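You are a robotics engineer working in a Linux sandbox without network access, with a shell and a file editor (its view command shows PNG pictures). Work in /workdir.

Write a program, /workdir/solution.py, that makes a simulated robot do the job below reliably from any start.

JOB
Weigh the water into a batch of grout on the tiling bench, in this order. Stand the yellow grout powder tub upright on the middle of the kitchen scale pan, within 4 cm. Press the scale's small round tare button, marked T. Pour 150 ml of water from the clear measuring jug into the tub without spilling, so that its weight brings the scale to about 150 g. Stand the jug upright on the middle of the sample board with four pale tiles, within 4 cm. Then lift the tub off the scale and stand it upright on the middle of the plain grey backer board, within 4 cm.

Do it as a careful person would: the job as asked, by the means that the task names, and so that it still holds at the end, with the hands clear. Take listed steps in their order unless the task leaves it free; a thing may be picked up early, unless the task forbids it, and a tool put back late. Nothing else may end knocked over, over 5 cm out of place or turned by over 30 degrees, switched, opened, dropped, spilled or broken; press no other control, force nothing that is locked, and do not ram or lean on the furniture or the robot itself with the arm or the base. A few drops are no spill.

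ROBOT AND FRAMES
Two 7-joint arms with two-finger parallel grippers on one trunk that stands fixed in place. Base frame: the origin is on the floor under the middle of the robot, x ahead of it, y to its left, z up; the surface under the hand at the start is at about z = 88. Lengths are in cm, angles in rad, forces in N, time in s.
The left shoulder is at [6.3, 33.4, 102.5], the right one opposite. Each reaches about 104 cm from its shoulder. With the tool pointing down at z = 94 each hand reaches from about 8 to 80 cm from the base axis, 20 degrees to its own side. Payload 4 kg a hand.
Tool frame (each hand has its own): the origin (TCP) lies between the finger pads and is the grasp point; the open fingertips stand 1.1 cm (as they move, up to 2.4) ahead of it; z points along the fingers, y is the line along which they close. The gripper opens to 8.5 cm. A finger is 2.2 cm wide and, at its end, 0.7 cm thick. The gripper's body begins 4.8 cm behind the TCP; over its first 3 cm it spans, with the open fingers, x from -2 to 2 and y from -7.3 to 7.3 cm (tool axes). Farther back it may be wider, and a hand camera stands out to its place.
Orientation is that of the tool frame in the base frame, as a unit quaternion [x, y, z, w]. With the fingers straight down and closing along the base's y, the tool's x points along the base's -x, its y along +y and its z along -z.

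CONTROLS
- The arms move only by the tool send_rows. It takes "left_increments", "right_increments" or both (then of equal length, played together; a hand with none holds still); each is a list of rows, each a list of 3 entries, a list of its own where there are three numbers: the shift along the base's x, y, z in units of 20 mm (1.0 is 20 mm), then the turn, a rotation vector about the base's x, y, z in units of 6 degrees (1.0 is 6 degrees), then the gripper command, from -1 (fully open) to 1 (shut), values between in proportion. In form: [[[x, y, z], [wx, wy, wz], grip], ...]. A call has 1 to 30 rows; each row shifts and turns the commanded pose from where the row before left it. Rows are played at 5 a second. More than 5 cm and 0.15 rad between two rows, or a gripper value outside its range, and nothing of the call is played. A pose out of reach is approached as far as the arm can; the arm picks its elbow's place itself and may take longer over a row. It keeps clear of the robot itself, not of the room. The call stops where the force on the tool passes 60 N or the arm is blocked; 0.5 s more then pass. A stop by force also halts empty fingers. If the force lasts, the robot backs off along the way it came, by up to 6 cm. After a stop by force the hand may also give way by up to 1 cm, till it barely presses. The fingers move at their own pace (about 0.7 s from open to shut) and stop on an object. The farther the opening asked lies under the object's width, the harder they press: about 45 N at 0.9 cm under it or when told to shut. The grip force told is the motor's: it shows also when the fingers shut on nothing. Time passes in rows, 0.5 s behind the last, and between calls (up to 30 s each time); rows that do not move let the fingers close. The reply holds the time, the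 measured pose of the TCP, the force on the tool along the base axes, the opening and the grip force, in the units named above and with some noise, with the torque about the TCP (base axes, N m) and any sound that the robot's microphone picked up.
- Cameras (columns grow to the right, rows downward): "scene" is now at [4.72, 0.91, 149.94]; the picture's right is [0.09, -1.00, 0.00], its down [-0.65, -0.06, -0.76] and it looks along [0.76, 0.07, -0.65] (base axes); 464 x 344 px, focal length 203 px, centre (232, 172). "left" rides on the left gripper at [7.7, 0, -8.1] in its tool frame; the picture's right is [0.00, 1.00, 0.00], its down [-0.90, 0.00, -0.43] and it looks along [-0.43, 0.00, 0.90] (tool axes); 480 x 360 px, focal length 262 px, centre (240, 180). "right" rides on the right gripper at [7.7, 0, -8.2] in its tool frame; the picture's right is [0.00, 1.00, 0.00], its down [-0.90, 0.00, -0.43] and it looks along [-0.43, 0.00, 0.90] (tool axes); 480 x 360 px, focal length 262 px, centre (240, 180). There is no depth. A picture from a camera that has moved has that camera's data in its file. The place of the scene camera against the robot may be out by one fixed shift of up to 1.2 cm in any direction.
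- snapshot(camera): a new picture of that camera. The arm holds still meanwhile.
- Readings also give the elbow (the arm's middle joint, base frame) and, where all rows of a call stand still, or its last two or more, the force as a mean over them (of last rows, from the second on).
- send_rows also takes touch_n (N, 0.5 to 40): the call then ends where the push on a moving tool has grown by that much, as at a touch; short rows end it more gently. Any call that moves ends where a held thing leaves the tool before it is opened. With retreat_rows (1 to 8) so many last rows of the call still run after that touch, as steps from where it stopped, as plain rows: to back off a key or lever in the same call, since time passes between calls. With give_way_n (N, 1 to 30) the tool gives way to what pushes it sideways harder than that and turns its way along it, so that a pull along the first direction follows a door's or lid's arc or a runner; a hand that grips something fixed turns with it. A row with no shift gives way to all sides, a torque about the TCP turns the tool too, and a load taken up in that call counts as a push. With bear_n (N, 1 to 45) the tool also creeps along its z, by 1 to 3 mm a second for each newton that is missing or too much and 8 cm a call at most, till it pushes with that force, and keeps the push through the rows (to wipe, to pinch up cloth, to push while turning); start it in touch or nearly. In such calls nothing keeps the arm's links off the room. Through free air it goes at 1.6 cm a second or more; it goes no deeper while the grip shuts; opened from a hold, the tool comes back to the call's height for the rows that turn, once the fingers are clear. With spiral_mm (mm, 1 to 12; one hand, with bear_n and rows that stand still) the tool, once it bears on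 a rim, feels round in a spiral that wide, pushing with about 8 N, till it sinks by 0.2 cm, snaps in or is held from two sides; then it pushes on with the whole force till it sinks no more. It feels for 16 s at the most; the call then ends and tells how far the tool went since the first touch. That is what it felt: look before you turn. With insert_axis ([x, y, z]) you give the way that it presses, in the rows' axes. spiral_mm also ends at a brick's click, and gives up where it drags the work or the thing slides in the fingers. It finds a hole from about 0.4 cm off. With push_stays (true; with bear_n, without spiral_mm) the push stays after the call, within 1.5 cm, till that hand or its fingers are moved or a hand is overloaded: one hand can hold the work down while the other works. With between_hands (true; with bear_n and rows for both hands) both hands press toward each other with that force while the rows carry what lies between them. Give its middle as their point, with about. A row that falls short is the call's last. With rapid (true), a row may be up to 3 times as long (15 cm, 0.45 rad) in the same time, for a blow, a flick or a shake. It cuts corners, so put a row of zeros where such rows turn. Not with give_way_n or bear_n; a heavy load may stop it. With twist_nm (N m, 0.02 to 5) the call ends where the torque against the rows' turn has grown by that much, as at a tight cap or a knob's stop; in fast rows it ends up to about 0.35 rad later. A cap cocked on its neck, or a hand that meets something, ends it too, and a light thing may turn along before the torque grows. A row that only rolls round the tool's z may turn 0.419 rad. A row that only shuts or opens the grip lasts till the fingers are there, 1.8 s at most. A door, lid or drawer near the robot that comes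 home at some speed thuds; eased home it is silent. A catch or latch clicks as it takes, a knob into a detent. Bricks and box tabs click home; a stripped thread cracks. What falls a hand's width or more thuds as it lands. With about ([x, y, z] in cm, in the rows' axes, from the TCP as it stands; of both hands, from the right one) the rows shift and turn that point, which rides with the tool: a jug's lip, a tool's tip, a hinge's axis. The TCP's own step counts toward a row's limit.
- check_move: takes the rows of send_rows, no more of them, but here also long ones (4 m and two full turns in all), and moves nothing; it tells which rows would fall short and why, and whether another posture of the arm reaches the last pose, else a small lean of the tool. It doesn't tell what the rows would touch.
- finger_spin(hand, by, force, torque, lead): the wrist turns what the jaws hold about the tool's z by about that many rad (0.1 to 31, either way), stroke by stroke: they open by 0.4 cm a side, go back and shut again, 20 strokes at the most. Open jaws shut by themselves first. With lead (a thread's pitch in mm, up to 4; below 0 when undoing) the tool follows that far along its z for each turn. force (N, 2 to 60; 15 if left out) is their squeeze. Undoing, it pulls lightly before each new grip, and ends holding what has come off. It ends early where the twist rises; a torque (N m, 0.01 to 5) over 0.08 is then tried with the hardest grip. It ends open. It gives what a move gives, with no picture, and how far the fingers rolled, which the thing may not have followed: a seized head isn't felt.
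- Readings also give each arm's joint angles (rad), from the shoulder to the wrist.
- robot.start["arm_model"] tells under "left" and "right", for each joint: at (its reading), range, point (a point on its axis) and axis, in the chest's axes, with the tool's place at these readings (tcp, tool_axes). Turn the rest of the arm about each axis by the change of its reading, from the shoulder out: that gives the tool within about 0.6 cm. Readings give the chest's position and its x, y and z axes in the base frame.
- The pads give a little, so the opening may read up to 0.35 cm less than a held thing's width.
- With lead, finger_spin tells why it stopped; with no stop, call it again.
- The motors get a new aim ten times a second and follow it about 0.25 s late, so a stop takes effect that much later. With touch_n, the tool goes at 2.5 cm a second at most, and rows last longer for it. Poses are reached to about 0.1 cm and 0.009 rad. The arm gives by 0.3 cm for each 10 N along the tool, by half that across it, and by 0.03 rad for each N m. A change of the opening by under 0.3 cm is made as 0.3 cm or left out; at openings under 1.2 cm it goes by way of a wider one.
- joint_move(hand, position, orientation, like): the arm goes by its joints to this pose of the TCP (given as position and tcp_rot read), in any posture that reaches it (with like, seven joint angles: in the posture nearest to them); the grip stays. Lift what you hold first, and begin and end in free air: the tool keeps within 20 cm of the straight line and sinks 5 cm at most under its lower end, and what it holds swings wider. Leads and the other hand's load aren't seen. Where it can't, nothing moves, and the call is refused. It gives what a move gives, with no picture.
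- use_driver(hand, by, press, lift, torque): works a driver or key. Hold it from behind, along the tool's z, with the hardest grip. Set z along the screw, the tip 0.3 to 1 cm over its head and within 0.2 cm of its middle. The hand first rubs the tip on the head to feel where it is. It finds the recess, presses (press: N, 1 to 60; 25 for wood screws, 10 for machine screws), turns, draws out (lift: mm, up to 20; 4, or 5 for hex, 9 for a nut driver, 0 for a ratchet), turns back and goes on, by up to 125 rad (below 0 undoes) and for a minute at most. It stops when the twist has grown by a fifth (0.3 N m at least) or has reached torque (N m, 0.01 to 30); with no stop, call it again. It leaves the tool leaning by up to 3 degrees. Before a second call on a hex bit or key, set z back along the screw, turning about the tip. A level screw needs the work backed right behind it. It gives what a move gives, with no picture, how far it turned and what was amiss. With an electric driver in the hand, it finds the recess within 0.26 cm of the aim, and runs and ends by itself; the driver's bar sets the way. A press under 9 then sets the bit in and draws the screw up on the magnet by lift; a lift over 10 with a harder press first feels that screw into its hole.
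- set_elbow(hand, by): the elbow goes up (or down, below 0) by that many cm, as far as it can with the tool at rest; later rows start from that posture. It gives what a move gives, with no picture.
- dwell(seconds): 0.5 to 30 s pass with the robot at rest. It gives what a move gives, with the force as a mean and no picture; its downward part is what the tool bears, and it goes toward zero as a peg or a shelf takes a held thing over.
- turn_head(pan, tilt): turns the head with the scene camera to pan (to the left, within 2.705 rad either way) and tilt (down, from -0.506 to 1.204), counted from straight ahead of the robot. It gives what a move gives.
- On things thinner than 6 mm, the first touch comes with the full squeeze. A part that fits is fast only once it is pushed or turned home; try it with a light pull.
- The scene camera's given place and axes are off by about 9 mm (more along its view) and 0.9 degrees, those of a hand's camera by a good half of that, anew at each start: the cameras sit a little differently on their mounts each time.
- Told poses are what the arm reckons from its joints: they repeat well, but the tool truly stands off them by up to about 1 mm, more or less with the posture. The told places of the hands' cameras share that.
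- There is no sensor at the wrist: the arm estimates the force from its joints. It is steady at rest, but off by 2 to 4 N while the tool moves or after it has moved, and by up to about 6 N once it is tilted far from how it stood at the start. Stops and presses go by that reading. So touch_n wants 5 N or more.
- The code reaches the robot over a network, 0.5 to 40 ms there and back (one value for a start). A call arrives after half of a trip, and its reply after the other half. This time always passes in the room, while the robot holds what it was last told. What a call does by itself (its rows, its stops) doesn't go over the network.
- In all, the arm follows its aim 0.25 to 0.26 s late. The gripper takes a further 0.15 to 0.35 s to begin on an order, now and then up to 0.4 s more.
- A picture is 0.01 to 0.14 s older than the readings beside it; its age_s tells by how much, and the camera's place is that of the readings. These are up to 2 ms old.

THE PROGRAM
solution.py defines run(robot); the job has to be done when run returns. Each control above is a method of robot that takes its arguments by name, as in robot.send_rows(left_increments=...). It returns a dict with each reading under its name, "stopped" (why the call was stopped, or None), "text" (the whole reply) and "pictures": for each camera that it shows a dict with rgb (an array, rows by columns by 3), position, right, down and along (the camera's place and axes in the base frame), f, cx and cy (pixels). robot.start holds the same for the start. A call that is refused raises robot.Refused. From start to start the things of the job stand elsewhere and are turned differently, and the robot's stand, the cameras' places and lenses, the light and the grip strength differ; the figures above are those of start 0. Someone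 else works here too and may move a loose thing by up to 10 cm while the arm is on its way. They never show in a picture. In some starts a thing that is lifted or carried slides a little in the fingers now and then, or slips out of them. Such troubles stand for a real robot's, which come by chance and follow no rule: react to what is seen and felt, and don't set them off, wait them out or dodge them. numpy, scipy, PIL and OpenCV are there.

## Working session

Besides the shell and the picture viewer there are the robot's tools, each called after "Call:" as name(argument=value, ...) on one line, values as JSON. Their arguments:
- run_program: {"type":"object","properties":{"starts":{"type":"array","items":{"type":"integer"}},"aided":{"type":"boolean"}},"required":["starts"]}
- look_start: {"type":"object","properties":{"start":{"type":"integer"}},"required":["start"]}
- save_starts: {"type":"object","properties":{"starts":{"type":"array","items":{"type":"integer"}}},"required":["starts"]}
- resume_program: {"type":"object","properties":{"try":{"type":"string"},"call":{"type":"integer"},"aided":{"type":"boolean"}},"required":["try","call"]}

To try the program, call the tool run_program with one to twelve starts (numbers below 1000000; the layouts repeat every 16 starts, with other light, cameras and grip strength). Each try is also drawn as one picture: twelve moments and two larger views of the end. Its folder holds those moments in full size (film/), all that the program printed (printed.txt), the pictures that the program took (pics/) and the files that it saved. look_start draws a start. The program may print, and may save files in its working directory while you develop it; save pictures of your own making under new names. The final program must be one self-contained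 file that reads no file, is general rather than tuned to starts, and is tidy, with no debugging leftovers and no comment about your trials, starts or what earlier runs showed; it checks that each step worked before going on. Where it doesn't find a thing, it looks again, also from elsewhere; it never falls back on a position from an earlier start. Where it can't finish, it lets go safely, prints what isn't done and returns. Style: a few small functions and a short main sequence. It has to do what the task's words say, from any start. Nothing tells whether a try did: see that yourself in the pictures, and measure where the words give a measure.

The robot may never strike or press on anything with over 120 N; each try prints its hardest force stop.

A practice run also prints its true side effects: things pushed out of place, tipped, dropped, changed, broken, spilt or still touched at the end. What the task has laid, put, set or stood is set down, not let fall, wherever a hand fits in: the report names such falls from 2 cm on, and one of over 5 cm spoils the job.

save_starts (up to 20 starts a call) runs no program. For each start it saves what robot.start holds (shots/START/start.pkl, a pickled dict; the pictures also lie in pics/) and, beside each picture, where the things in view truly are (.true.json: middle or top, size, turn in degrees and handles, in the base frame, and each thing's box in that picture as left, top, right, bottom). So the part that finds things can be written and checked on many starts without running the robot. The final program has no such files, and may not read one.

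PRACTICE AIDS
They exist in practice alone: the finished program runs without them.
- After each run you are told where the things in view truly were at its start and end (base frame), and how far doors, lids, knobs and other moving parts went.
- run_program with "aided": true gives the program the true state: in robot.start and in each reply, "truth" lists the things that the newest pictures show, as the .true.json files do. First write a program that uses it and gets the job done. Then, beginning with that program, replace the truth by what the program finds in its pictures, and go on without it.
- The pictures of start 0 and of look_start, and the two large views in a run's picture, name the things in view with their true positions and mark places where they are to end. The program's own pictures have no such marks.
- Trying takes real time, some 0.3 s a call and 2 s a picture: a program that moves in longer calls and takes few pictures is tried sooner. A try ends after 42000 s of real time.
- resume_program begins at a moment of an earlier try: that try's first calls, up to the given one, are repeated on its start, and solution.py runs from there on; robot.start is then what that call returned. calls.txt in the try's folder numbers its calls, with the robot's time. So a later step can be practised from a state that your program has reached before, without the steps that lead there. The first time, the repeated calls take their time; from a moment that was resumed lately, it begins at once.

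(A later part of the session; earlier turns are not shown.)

View /workdir/dev/m2.png

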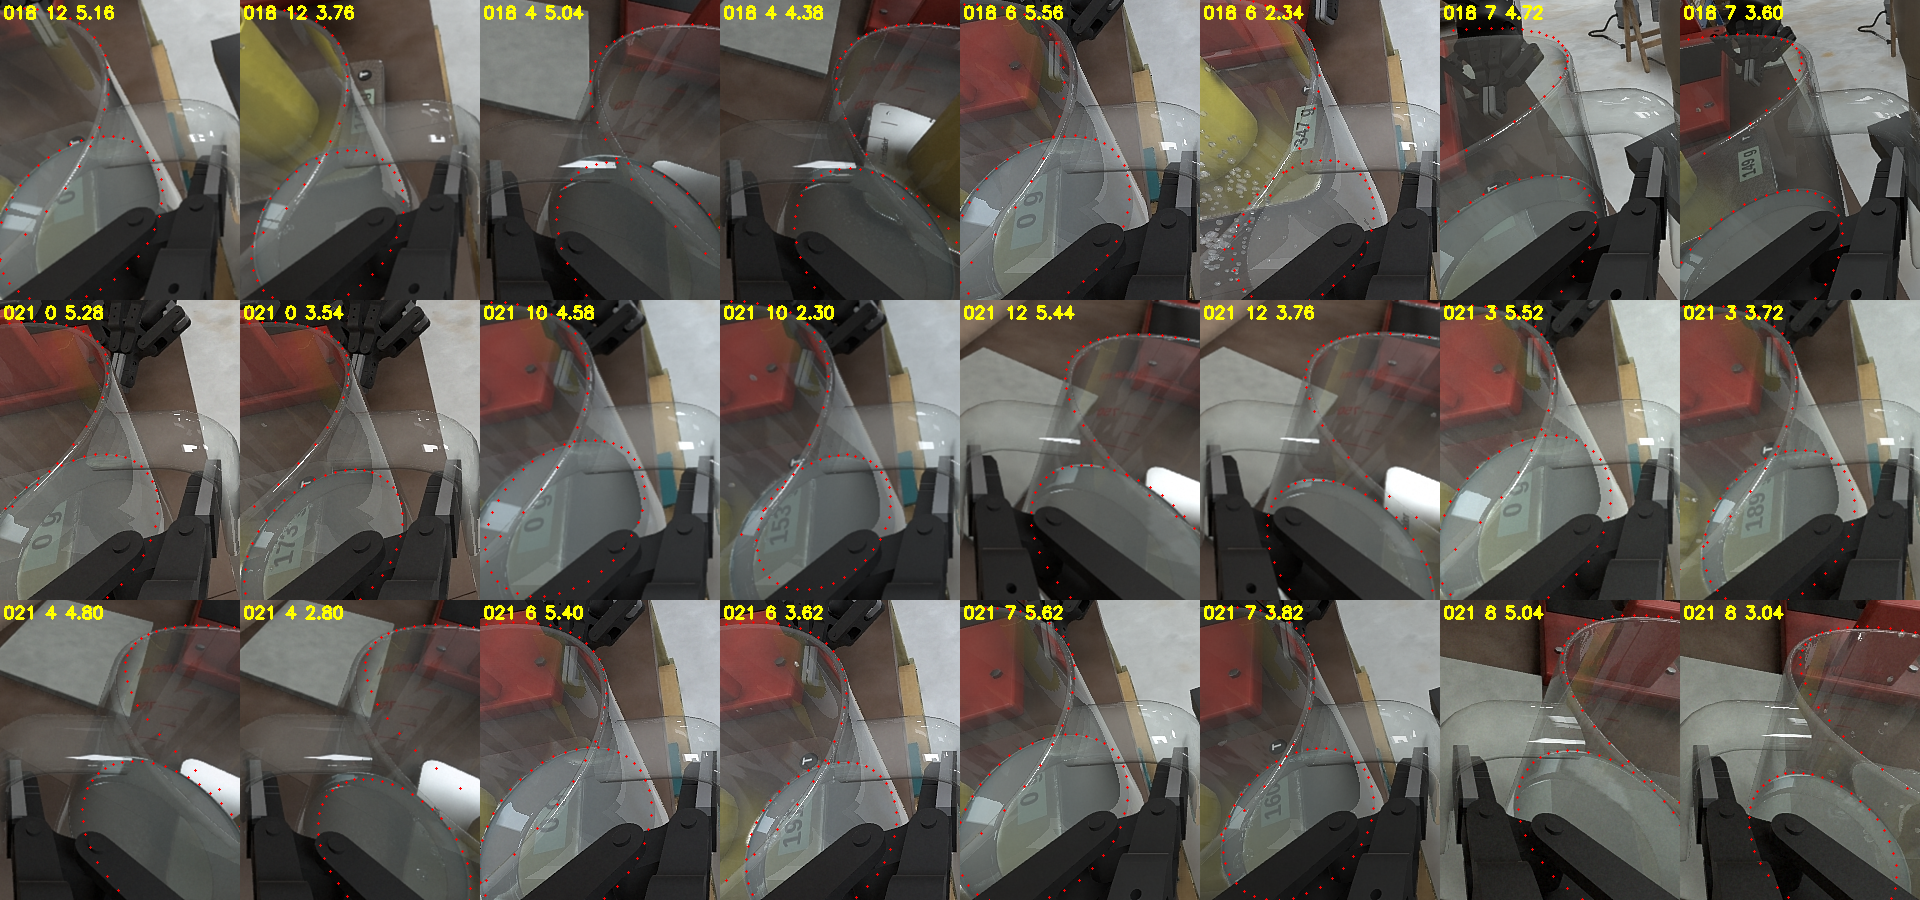

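```bash
cd /workdir; cat build.sh; wc -l src/*.py; cat src/00_head.py; cat src/40_steps.py
```

```text
#!/bin/sh
cd /workdir; cat src/*.py "$@" > solution.py; python3 -m py_compile solution.py; rm -rf __pycache__
   84 src/00_head.py
  322 src/10_vision.py
   43 src/15_read.py
  315 src/20_plan.py
  114 src/30_bot.py
  363 src/40_steps.py
 1241 total
"""Weigh 150 g of water into the grout tub. Lengths are in cm, yaw and pitch in degrees."""
from itertools import product
from types import SimpleNamespace

import cv2
import numpy as np
from scipy.optimize import least_squares
from scipy.spatial.transform import Rotation

BENCH, CARRY = 88.0, 92.8
TOPS = {"scale": 89.8, "tiles": 90.0, "backer": 89.2}
OUTLINES = {"scale": ((-12.8, 9.2), (-8.5, 8.5)), "tiles": ((-16, 16), (-11, 11)), "backer": ((-15, 15), (-11, 11))}
BUTTON_TOP = 90.1
SHELF_UNDER, SHELF_TOP = 117.3, 119.5
TUB_HEIGHT, TUB_RIM, TUB_FOOT = 12.0, 6.0, 4.75
JUG_HEIGHT, JUG_RIM, JUG_FOOT, JUG_LIP, JUG_BAR = 14.5, 5.85, 4.5, 7.3, 9.4
DISPLAY_AT, BUTTON_AT = (-10.4, 0.2), (-10.4, -5.5)  # from the middle of the pan
ABOVE_FOOT = {"tub": (0, 0, 0), "jug": (JUG_LIP, 0, JUG_HEIGHT)}  # the points that the keys of a plan move
WATER, LEEWAY = 150, 6  # g
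FIRST_PITCH, LAST_PITCH = 36, 92  # of the jug while it pours
CLOSE = 0.6  # the most that a close look is off
CENTRED = 2.5
OPEN, EMPTY = 8.5, 0.2  # the widest opening of the fingers, and that of shut ones which hold nothing
ATTEMPTS = 12
HEAD_TILT = 0.85  # rad
HANDS = {"left": 1, "right": -1}


class Trouble(Exception):
    """A step could not be done."""


def turned(yaw, pitch=0.0):
    """Rotation matrices for a yaw about z after a pitch about y; takes arrays too."""
    angles = np.stack(np.broadcast_arrays(yaw, pitch), -1)
    matrices = Rotation.from_euler("ZY", angles.reshape(-1, 2), degrees=True).as_matrix()
    return matrices.reshape(*angles.shape[:-1], 3, 3)


def tool_frame(yaw, lean, flipped=False):
    """The tool leaning from straight down toward a yaw, with its camera on top unless flipped."""
    sign = np.where(flipped, -1.0, 1.0)
    return turned(yaw, -np.asarray(lean)) * np.stack([sign, -sign, -np.ones_like(sign)], -1)[..., None, :]


def vector(*parts):
    return np.stack(np.broadcast_arrays(*parts), -1).astype(float)


def rotate(R, v):
    return (R @ np.asarray(v, float)[..., None])[..., 0]


def placed(pose, points, z=0.0):
    """Points given in the axes of a thing at pose (x, y, yaw), in the base frame."""
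    points = np.asarray(points, float)
    if points.shape[-1] == 2:
        points = vector(points[..., 0], points[..., 1], 0)
    return points @ turned(pose[2]).T + [pose[0], pose[1], z]


def wrapped(angle, period=360):
    return (angle + period / 2) % period - period / 2


def bearing(v):
    return np.degrees(np.arctan2(v[1], v[0]))


def apart(a, b):
    return np.hypot(a[0] - b[0], a[1] - b[1])


def floor_at(seen, places):
    """The height at which the tub or the jug stands at places."""
    places = np.asarray(places)
    height = np.full(places.shape[:-1], BENCH)
    for name in TOPS.keys() & seen.keys():
        x, y = np.moveaxis((places[..., :2] - seen[name][:2]) @ turned(seen[name][2])[:2, :2], -1, 0)
        (x0, x1), (y0, y1) = OUTLINES[name]
        height = np.where((x0 < x) & (x < x1) & (y0 < y) & (y < y1), TOPS[name], height)
    return height




# ---------------------------------------------------------------- looking around

def observe(bot, seen, *cameras):
    return set().union(*[notice(bot, seen, camera) for camera in cameras])


def inspect(bot, seen, target, hands=HANDS, **limits):
    """Bring a hand's camera near a point and look; returns the names of the things found."""
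    plan = begin(bot, search(bot, view_ways(target, **limits), seen, hands=hands), "look closer")
    go(bot, plan, plan.keys[:2])
    return observe(bot, seen, plan.hand)


def overview(bot, seen, hand):
    """Look over a hand's half of the bench with its camera; returns the names of the things found."""
    found = inspect(bot, seen, vector(60, 20 * HANDS[hand], BENCH), [hand],
                    yaws=(-20, 20), leans=(20, 30), distances=(52, 60))
    park(bot, hand)
    return found


def survey(bot, seen, *needed):
    """Look over the bench with the hands aside, and from elsewhere till the needed things are found."""
    for hand in HANDS:
        park(bot, hand)
    missing = set(needed) - observe(bot, seen, "scene")
    for hand, side in HANDS.items():
        if missing:
            for name in missing:
                seen.pop(name, None)
            for pan in (0.45 * side, 0):
                bot.call("turn_head", pan=pan, tilt=HEAD_TILT)
                missing -= observe(bot, seen, "scene")
        if missing:
            missing -= overview(bot, seen, hand)
    if missing:
        raise Trouble("could not find the " + " or the ".join(sorted(missing)))


def get_bearings(bot, seen):
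    """Find everything, and learn how the cameras sit: the hands' from the fingers, the head's from the hands'."""
    for hand in HANDS:
        views = []
        bot.fingers(hand, OPEN)
        for _ in range(2):
            views.append((View(bot.look(hand), np.zeros(6)), *bot.pose(hand)))
            park(bot, hand)
        bot.errors[hand] = hand_error(views)
    bot.call("turn_head", pan=0, tilt=HEAD_TILT)
    survey(bot, seen, *LOOKS)
    for name in ("jug", "scale", "tiles", "tub", "backer"):
        if bot.doubts[name] > CLOSE:
            close_look(bot, seen, name)
            for hand in HANDS:
                park(bot, hand)
            view = view_of(bot, "scene")
            known = {thing: seen[thing] for thing in MARKS if bot.doubts[thing] < CLOSE}
            bot.errors["scene"] = head_error(view, sightings(view, seen, MARKS), known)
            view.correct(bot.errors["scene"])
            seen.update({thing: pose for thing, (pose, _) in sightings(view, seen, ("cutter", "shelf")).items()})
    return True


def close_look(bot, seen, name):
    """Look at a thing with a hand's camera, from further places if need be, till its pose is well known."""
    limits = {} if name == "jug" else dict(leans=(20, 42), distances=(38, 46))
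    for yaws, hand in (((-70, 70), None), ((-70, -20), "right"), ((20, 70), "left")):
        bot.doubts[name] = 3
        found = name in inspect(bot, seen, placed(seen[name], MARKS[name]), yaws=yaws, **limits)
        if bot.doubts[name] < CLOSE:
            return
        if hand and not found:
            survey(bot, seen)
            del seen[name]
            overview(bot, seen, hand)
        survey(bot, seen, name)


def changed(before, seen):
    """Whether something has moved too far for a plan to stay good."""
    return any(apart(before[name], seen[name]) > 3 for name in MARKS)


# ---------------------------------------------------------------- handling

def take_hold(bot, seen, plan, name, opening, width):
    """Close in on a thing, looking on the way, and grip it; returns whether the hand has it."""
    plan.opening, plan.width, plan.sunk, reached = opening, width, 0, 0
    bot.fingers(plan.hand, opening)
    for step in (2.5, 1.2):
        found = name in observe(bot, seen, "scene", plan.hand)
        if not found or changed(plan.seen, seen) or abs(wrapped(seen[name][2] - plan.seen[name][2])) > 15:
            break
        refresh(plan)
        reached += 1
        if go(bot, plan, plan.keys[reached - 1:reached + 1], step, touch_n=15) and not settle_for(bot, plan):
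            break
    else:
        bot.fingers(plan.hand, 0)
        if gripping(bot, plan):
            bot.held, bot.plan = name, plan
            return True
        bot.fingers(plan.hand, opening)
    move(bot, plan, plan.keys[:reached][::-1])
    return False


def settle_for(bot, plan):
    """After a touch just short of the grip, as at a leaning tub, ease off and grip there; returns whether it may."""
    short = bot.pose(plan.hand)[0] - tool_poses(plan.keys[2], plan.offset, plan.frame)[0]
    back = plan.keys[1, :3] - plan.keys[2, :3]
    if np.linalg.norm(short) > 2.2:
        return False
    plan.keys[2, :3] += short + 0.5 * back / np.linalg.norm(back)
    return not move(bot, plan, plan.keys[2])


def gripping(bot, plan):
    return plan.width[0] < bot.last[plan.hand + "_opening"] < plan.width[1]


def empty(bot, plan):
    return bot.last[plan.hand + "_opening"] <= EMPTY


def well_held(bot, plan):
    """Whether the load still sits in the fingers as it was taken."""
    slid, lean = slip_of(view_of(bot, plan.hand), bot, plan)
    plan.sunk = max(0, slid) + 0.1 * lean if gripping(bot, plan) else 3.5
    return gripping(bot, plan) and slid < 1.1 and lean < 9


def carry(bot, seen, plan, keys, step=2.0):
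    """Carry the load in short legs; returns whether it got there well held and with nothing else moved."""
    dense = between(keys, step, 5)[0]
    for leg in np.array_split(dense, 1 + len(dense) // 5):
        stopped = move(bot, plan, leg)
        if not well_held(bot, plan) or stopped:
            return False
        observe(bot, seen, "scene")
        if changed(plan.seen, seen):
            return False
    return True


def lift(bot, seen, plan):
    return carry(bot, seen, plan, plan.keys[2:4], 1.4)


def level_key(bot, seen, plan):
    """The nearest key of the carrying path at which the load would stand on one level."""
    keys = np.vstack([plan.keys[3], between(plan.keys[3:-3], 1, 3)[0]])
    feet = keys[:, :3] - rotate(turned(keys[:, 3]), ABOVE_FOOT[bot.held])
    uneven = np.ptp(floor_at(seen, feet[:, None] + rotate(turned(np.arange(0, 360, 30)), [5.8, 0, 0])), axis=1)
    away = np.linalg.norm(tool_poses(keys, plan.offset, plan.frame)[0] - bot.pose(plan.hand)[0], axis=1)
    return keys[np.argmin(away + 100 * (uneven + keys[:, 4]))]


def set_down(bot, plan, key, height):
    """Bring the load to a key, clear of the boards even if it has slid, and lower it by a height or till it touches."""
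    up = np.array([0, 0, 1.0, 0, 0])
    sideways = apart(tool_poses(key, plan.offset, plan.frame)[0], bot.pose(plan.hand)[0]) > 1.5
    rise = sideways * np.clip(1.5 * plan.sunk - 0.5, 0, 3)
    above, put = key + rise * up, key - height * up
    near = np.minimum(put + (plan.sunk + 1) * up, above)
    if rise > 0.5 and not empty(bot, plan):
        bot.shift(plan.hand, [0, 0, rise])
    if not empty(bot, plan):
        move(bot, plan, [above], touch_n=20)
    if not empty(bot, plan) and not go(bot, plan, np.array([above, near]), 0.5, touch_n=20):
        go(bot, plan, np.array([near, put]), 0.3, touch_n=10)


def let_go(bot, seen, plan, key=None):
    """Set the load down under a key, or at the nearest level place, open the fingers and draw back."""
    hand, name = plan.hand, bot.held
    key = level_key(bot, seen, plan) if key is None else key
    foot = key[:3] - rotate(turned(key[3]), ABOVE_FOOT[name])
    set_down(bot, plan, key, foot[2] - floor_at(seen, foot))
    if not empty(bot, plan):
        bot.fingers(hand, min(plan.opening, 3.2))
    seen[name], bot.doubts[name], bot.held = vector(*foot[:2], key[3] if name == "jug" else 0), CLOSE, None
    p, R = bot.pose(hand)
    turn = turned(bearing((R @ plan.frame.T)[:, 0]) - plan.keys[-3, 3])
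    bot.play(hand, bot.rows(hand, p + rotate(turn, plan.keys[-2:, :3] - plan.keys[-3, :3]), [R, R]))
    observe(bot, seen, hand)


def deliver(bot, seen, plan, first):
    """Carry the load from a key of its plan to the goal and set it down, or earlier if there is trouble."""
    arrived = first is not None and carry(bot, seen, plan, plan.keys[first:-3])
    if arrived:
        observe(bot, seen, plan.hand)
        arrived = not changed(plan.seen, seen)
    if arrived:
        refresh(plan)
    let_go(bot, seen, plan, plan.keys[-4] if arrived else None)


def grip_jug(bot, seen, pouring):
    """Take the jug by its handle; returns the plan, or None if that failed or the jug had to be turned first."""
    hands = ["left"] if pouring else HANDS
    close_look(bot, seen, "jug")
    survey(bot, seen)
    plans = search(bot, jug_ways(seen, pouring), seen, "jug", hands)
    if not plans or plans[0].safety < 1.5:
        better = search(bot, jug_ways(seen, pouring, any_yaw=True), seen, "jug", hands)
        if better and (not plans or better[0].safety > plans[0].safety + 0.7):
            turn_jug(bot, seen, better[0].keys[2, 3])
            return None
    if pouring:
        inspect(bot, seen, placed(seen["scale"], DISPLAY_AT, TOPS["scale"]), ["right"], yaws=(55, 110), leans=(32, 48),
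                distances=(23, 36), keep_right=seen["scale"][1] - 12)
        plans = search(bot, jug_ways(seen, pouring), seen, "jug", hands)
    plan = begin(bot, plans, "carry the jug")
    return plan if take_hold(bot, seen, plan, "jug", 2.8, (0.6, 1.35)) else None


def turn_jug(bot, seen, yaw):
    """Turn the jug where it stands, by its handle."""
    plan = begin(bot, search(bot, turn_ways(seen, yaw), seen, "jug"), "turn the jug")
    if take_hold(bot, seen, plan, "jug", 6, (1.5, 3)):
        bot.held, seen["jug"] = None, vector(*seen["jug"][:2], yaw)
        go(bot, plan, plan.keys[2:4], 2, 4)
        bot.fingers(plan.hand, 5)
        move(bot, plan, plan.keys[4])


def read_scale(bot, seen):
    return weight(View(bot.look("right"), bot.errors["right"]), seen)


def tilt(bot, seen, plan, pitch, step=3.0):
    """Tilt the jug over the tub to a pitch; returns why it was stopped, or None."""
    pitches = np.linspace(plan.pitch, pitch, 2 + int(abs(pitch - plan.pitch) / step))[1:]
    p, R = tool_poses(pour_key(seen["tub"], plan.keys[5, 3], np.append(plan.pitch, pitches)), plan.offset, plan.frame)
    plan.pitch = pitch
    return bot.play(plan.hand, bot.rows(plan.hand, p[1:], R[1:], start=(p[0], R[0])))


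def trickle(bot, seen, plan, grams):
    """Tilt on, ever more slowly, till the water on its way makes up the weight; returns whether it did."""
    history, unread = [(bot.last["time"], grams)], 0
    while gripping(bot, plan) and unread < 4 and plan.pitch < LAST_PITCH:
        flow = max(0, grams - history[-3:][0][1]) / max(0.8, history[-1][0] - history[-3:][0][0])
        if grams + 0.2 * flow > WATER - 5:
            return True
        step = np.clip((WATER - grams - 1.8 * flow) / 70, 0.25 if flow < 3 else 0, 2 if grams < 3 else 1)
        if tilt(bot, seen, plan, plan.pitch + (0 if unread else step)):
            break
        reading = read_scale(bot, seen)
        unread = unread + 1 if reading is None else 0
        if reading is not None:
            grams = reading
            history.append((bot.last["time"], grams))
    return False


def pour(bot, seen, plan):
    """Pour by the scale's display and bring the jug upright again; returns the last reading, or None."""
    observe(bot, seen, "right")
    plan.pitch, resume, going = 0, FIRST_PITCH, not changed(plan.seen, seen)
    grams = read_scale(bot, seen)
    for _ in range(5):
        if not going or grams is None or grams > WATER - LEEWAY:
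            break
        going = not tilt(bot, seen, plan, resume) and trickle(bot, seen, plan, grams)
        resume = plan.pitch - 1
        tilt(bot, seen, plan, plan.pitch - 9)
        bot.call("dwell", seconds=0.8)
        grams = read_scale(bot, seen)
    tilt(bot, seen, plan, 0, 4)
    return grams


# ---------------------------------------------------------------- the steps
# Each makes one attempt and returns whether its aim is seen to be reached.

def stand_tub(bot, seen, goal):
    survey(bot, seen, "tub", goal)
    if apart(seen["tub"], seen[goal]) < CENTRED:
        return True
    if bot.doubts["jug"] > CLOSE:
        close_look(bot, seen, "jug")
        survey(bot, seen)
    plan = begin(bot, search(bot, tub_ways(seen, goal), seen, "tub"), "move the tub")
    if take_hold(bot, seen, plan, "tub", 3.6, (0.56, 1.8)):
        deliver(bot, seen, plan, 3 if lift(bot, seen, plan) else None)
    return False


def tare(bot, seen):
    if not stand_tub(bot, seen, "scale"):
        return False
    plan = begin(bot, search(bot, button_ways(seen), seen, hands=["right"]), "press the tare button")
    bot.fingers("right", 0)
    for reached in range(2):
        if "scale" not in observe(bot, seen, "right") or changed(plan.seen, seen):
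            break
        refresh(plan)
        go(bot, plan, plan.keys[reached:reached + 2])
    else:
        bot.shift("right", [0, 0, -1])
        bot.play("right", [[[0, 0, -0.075], [0, 0, 0], 1]] * 8, touch_n=10)
    move(bot, plan, plan.keys[:reached + 1][::-1])
    return read_scale(bot, seen) in range(-3, 4)


def add_water(bot, seen):
    plan = stand_tub(bot, seen, "scale") and grip_jug(bot, seen, True)
    if not plan:
        return False
    ready = lift(bot, seen, plan) and carry(bot, seen, plan, plan.keys[3:6])
    grams = pour(bot, seen, plan) if ready else None
    poured = grams is not None and grams > WATER - LEEWAY
    if poured:
        print(f"The scale shows {grams} g" + (", which is too much." if grams > 1.1 * WATER else "."))
    deliver(bot, seen, plan, 9 if poured else None)
    return poured


def stand_jug(bot, seen):
    survey(bot, seen, "jug", "tiles")
    if apart(seen["jug"], seen["tiles"]) < CENTRED:
        return True
    plan = grip_jug(bot, seen, False)
    if plan:
        deliver(bot, seen, plan, 3 if lift(bot, seen, plan) else None)
    return False


def achieve(bot, seen, step, *goal):
    """Repeat a step till it has worked; returns None, or why it has not."""
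    for _ in range(ATTEMPTS):
        why = "it is not seen to be done"
        try:
            if step(bot, seen, *goal):
                return None
        except (Trouble, bot.robot.Refused) as trouble:
            why = str(trouble)
            if bot.held:
                let_go(bot, seen, bot.plan)
    return why


def run(robot):
    bot, seen = Bot(robot), {}
    steps = [("find the things", get_bearings),
             ("stand the tub on the scale", stand_tub, "scale"),
             ("tare the scale", tare),
             ("pour the water", add_water),
             ("stand the jug on the sample board", stand_jug),
             ("stand the tub on the backer board", stand_tub, "backer"),
             ("leave the jug on the sample board", stand_jug)]
    for index, (what, *step) in enumerate(steps):
        why = achieve(bot, seen, *step)
        if why:
            print(f"Could not {what}: {why}. Not done:", "; ".join(each[0] for each in steps[index:]))
            break
    for hand in HANDS:
        park(bot, hand)
```

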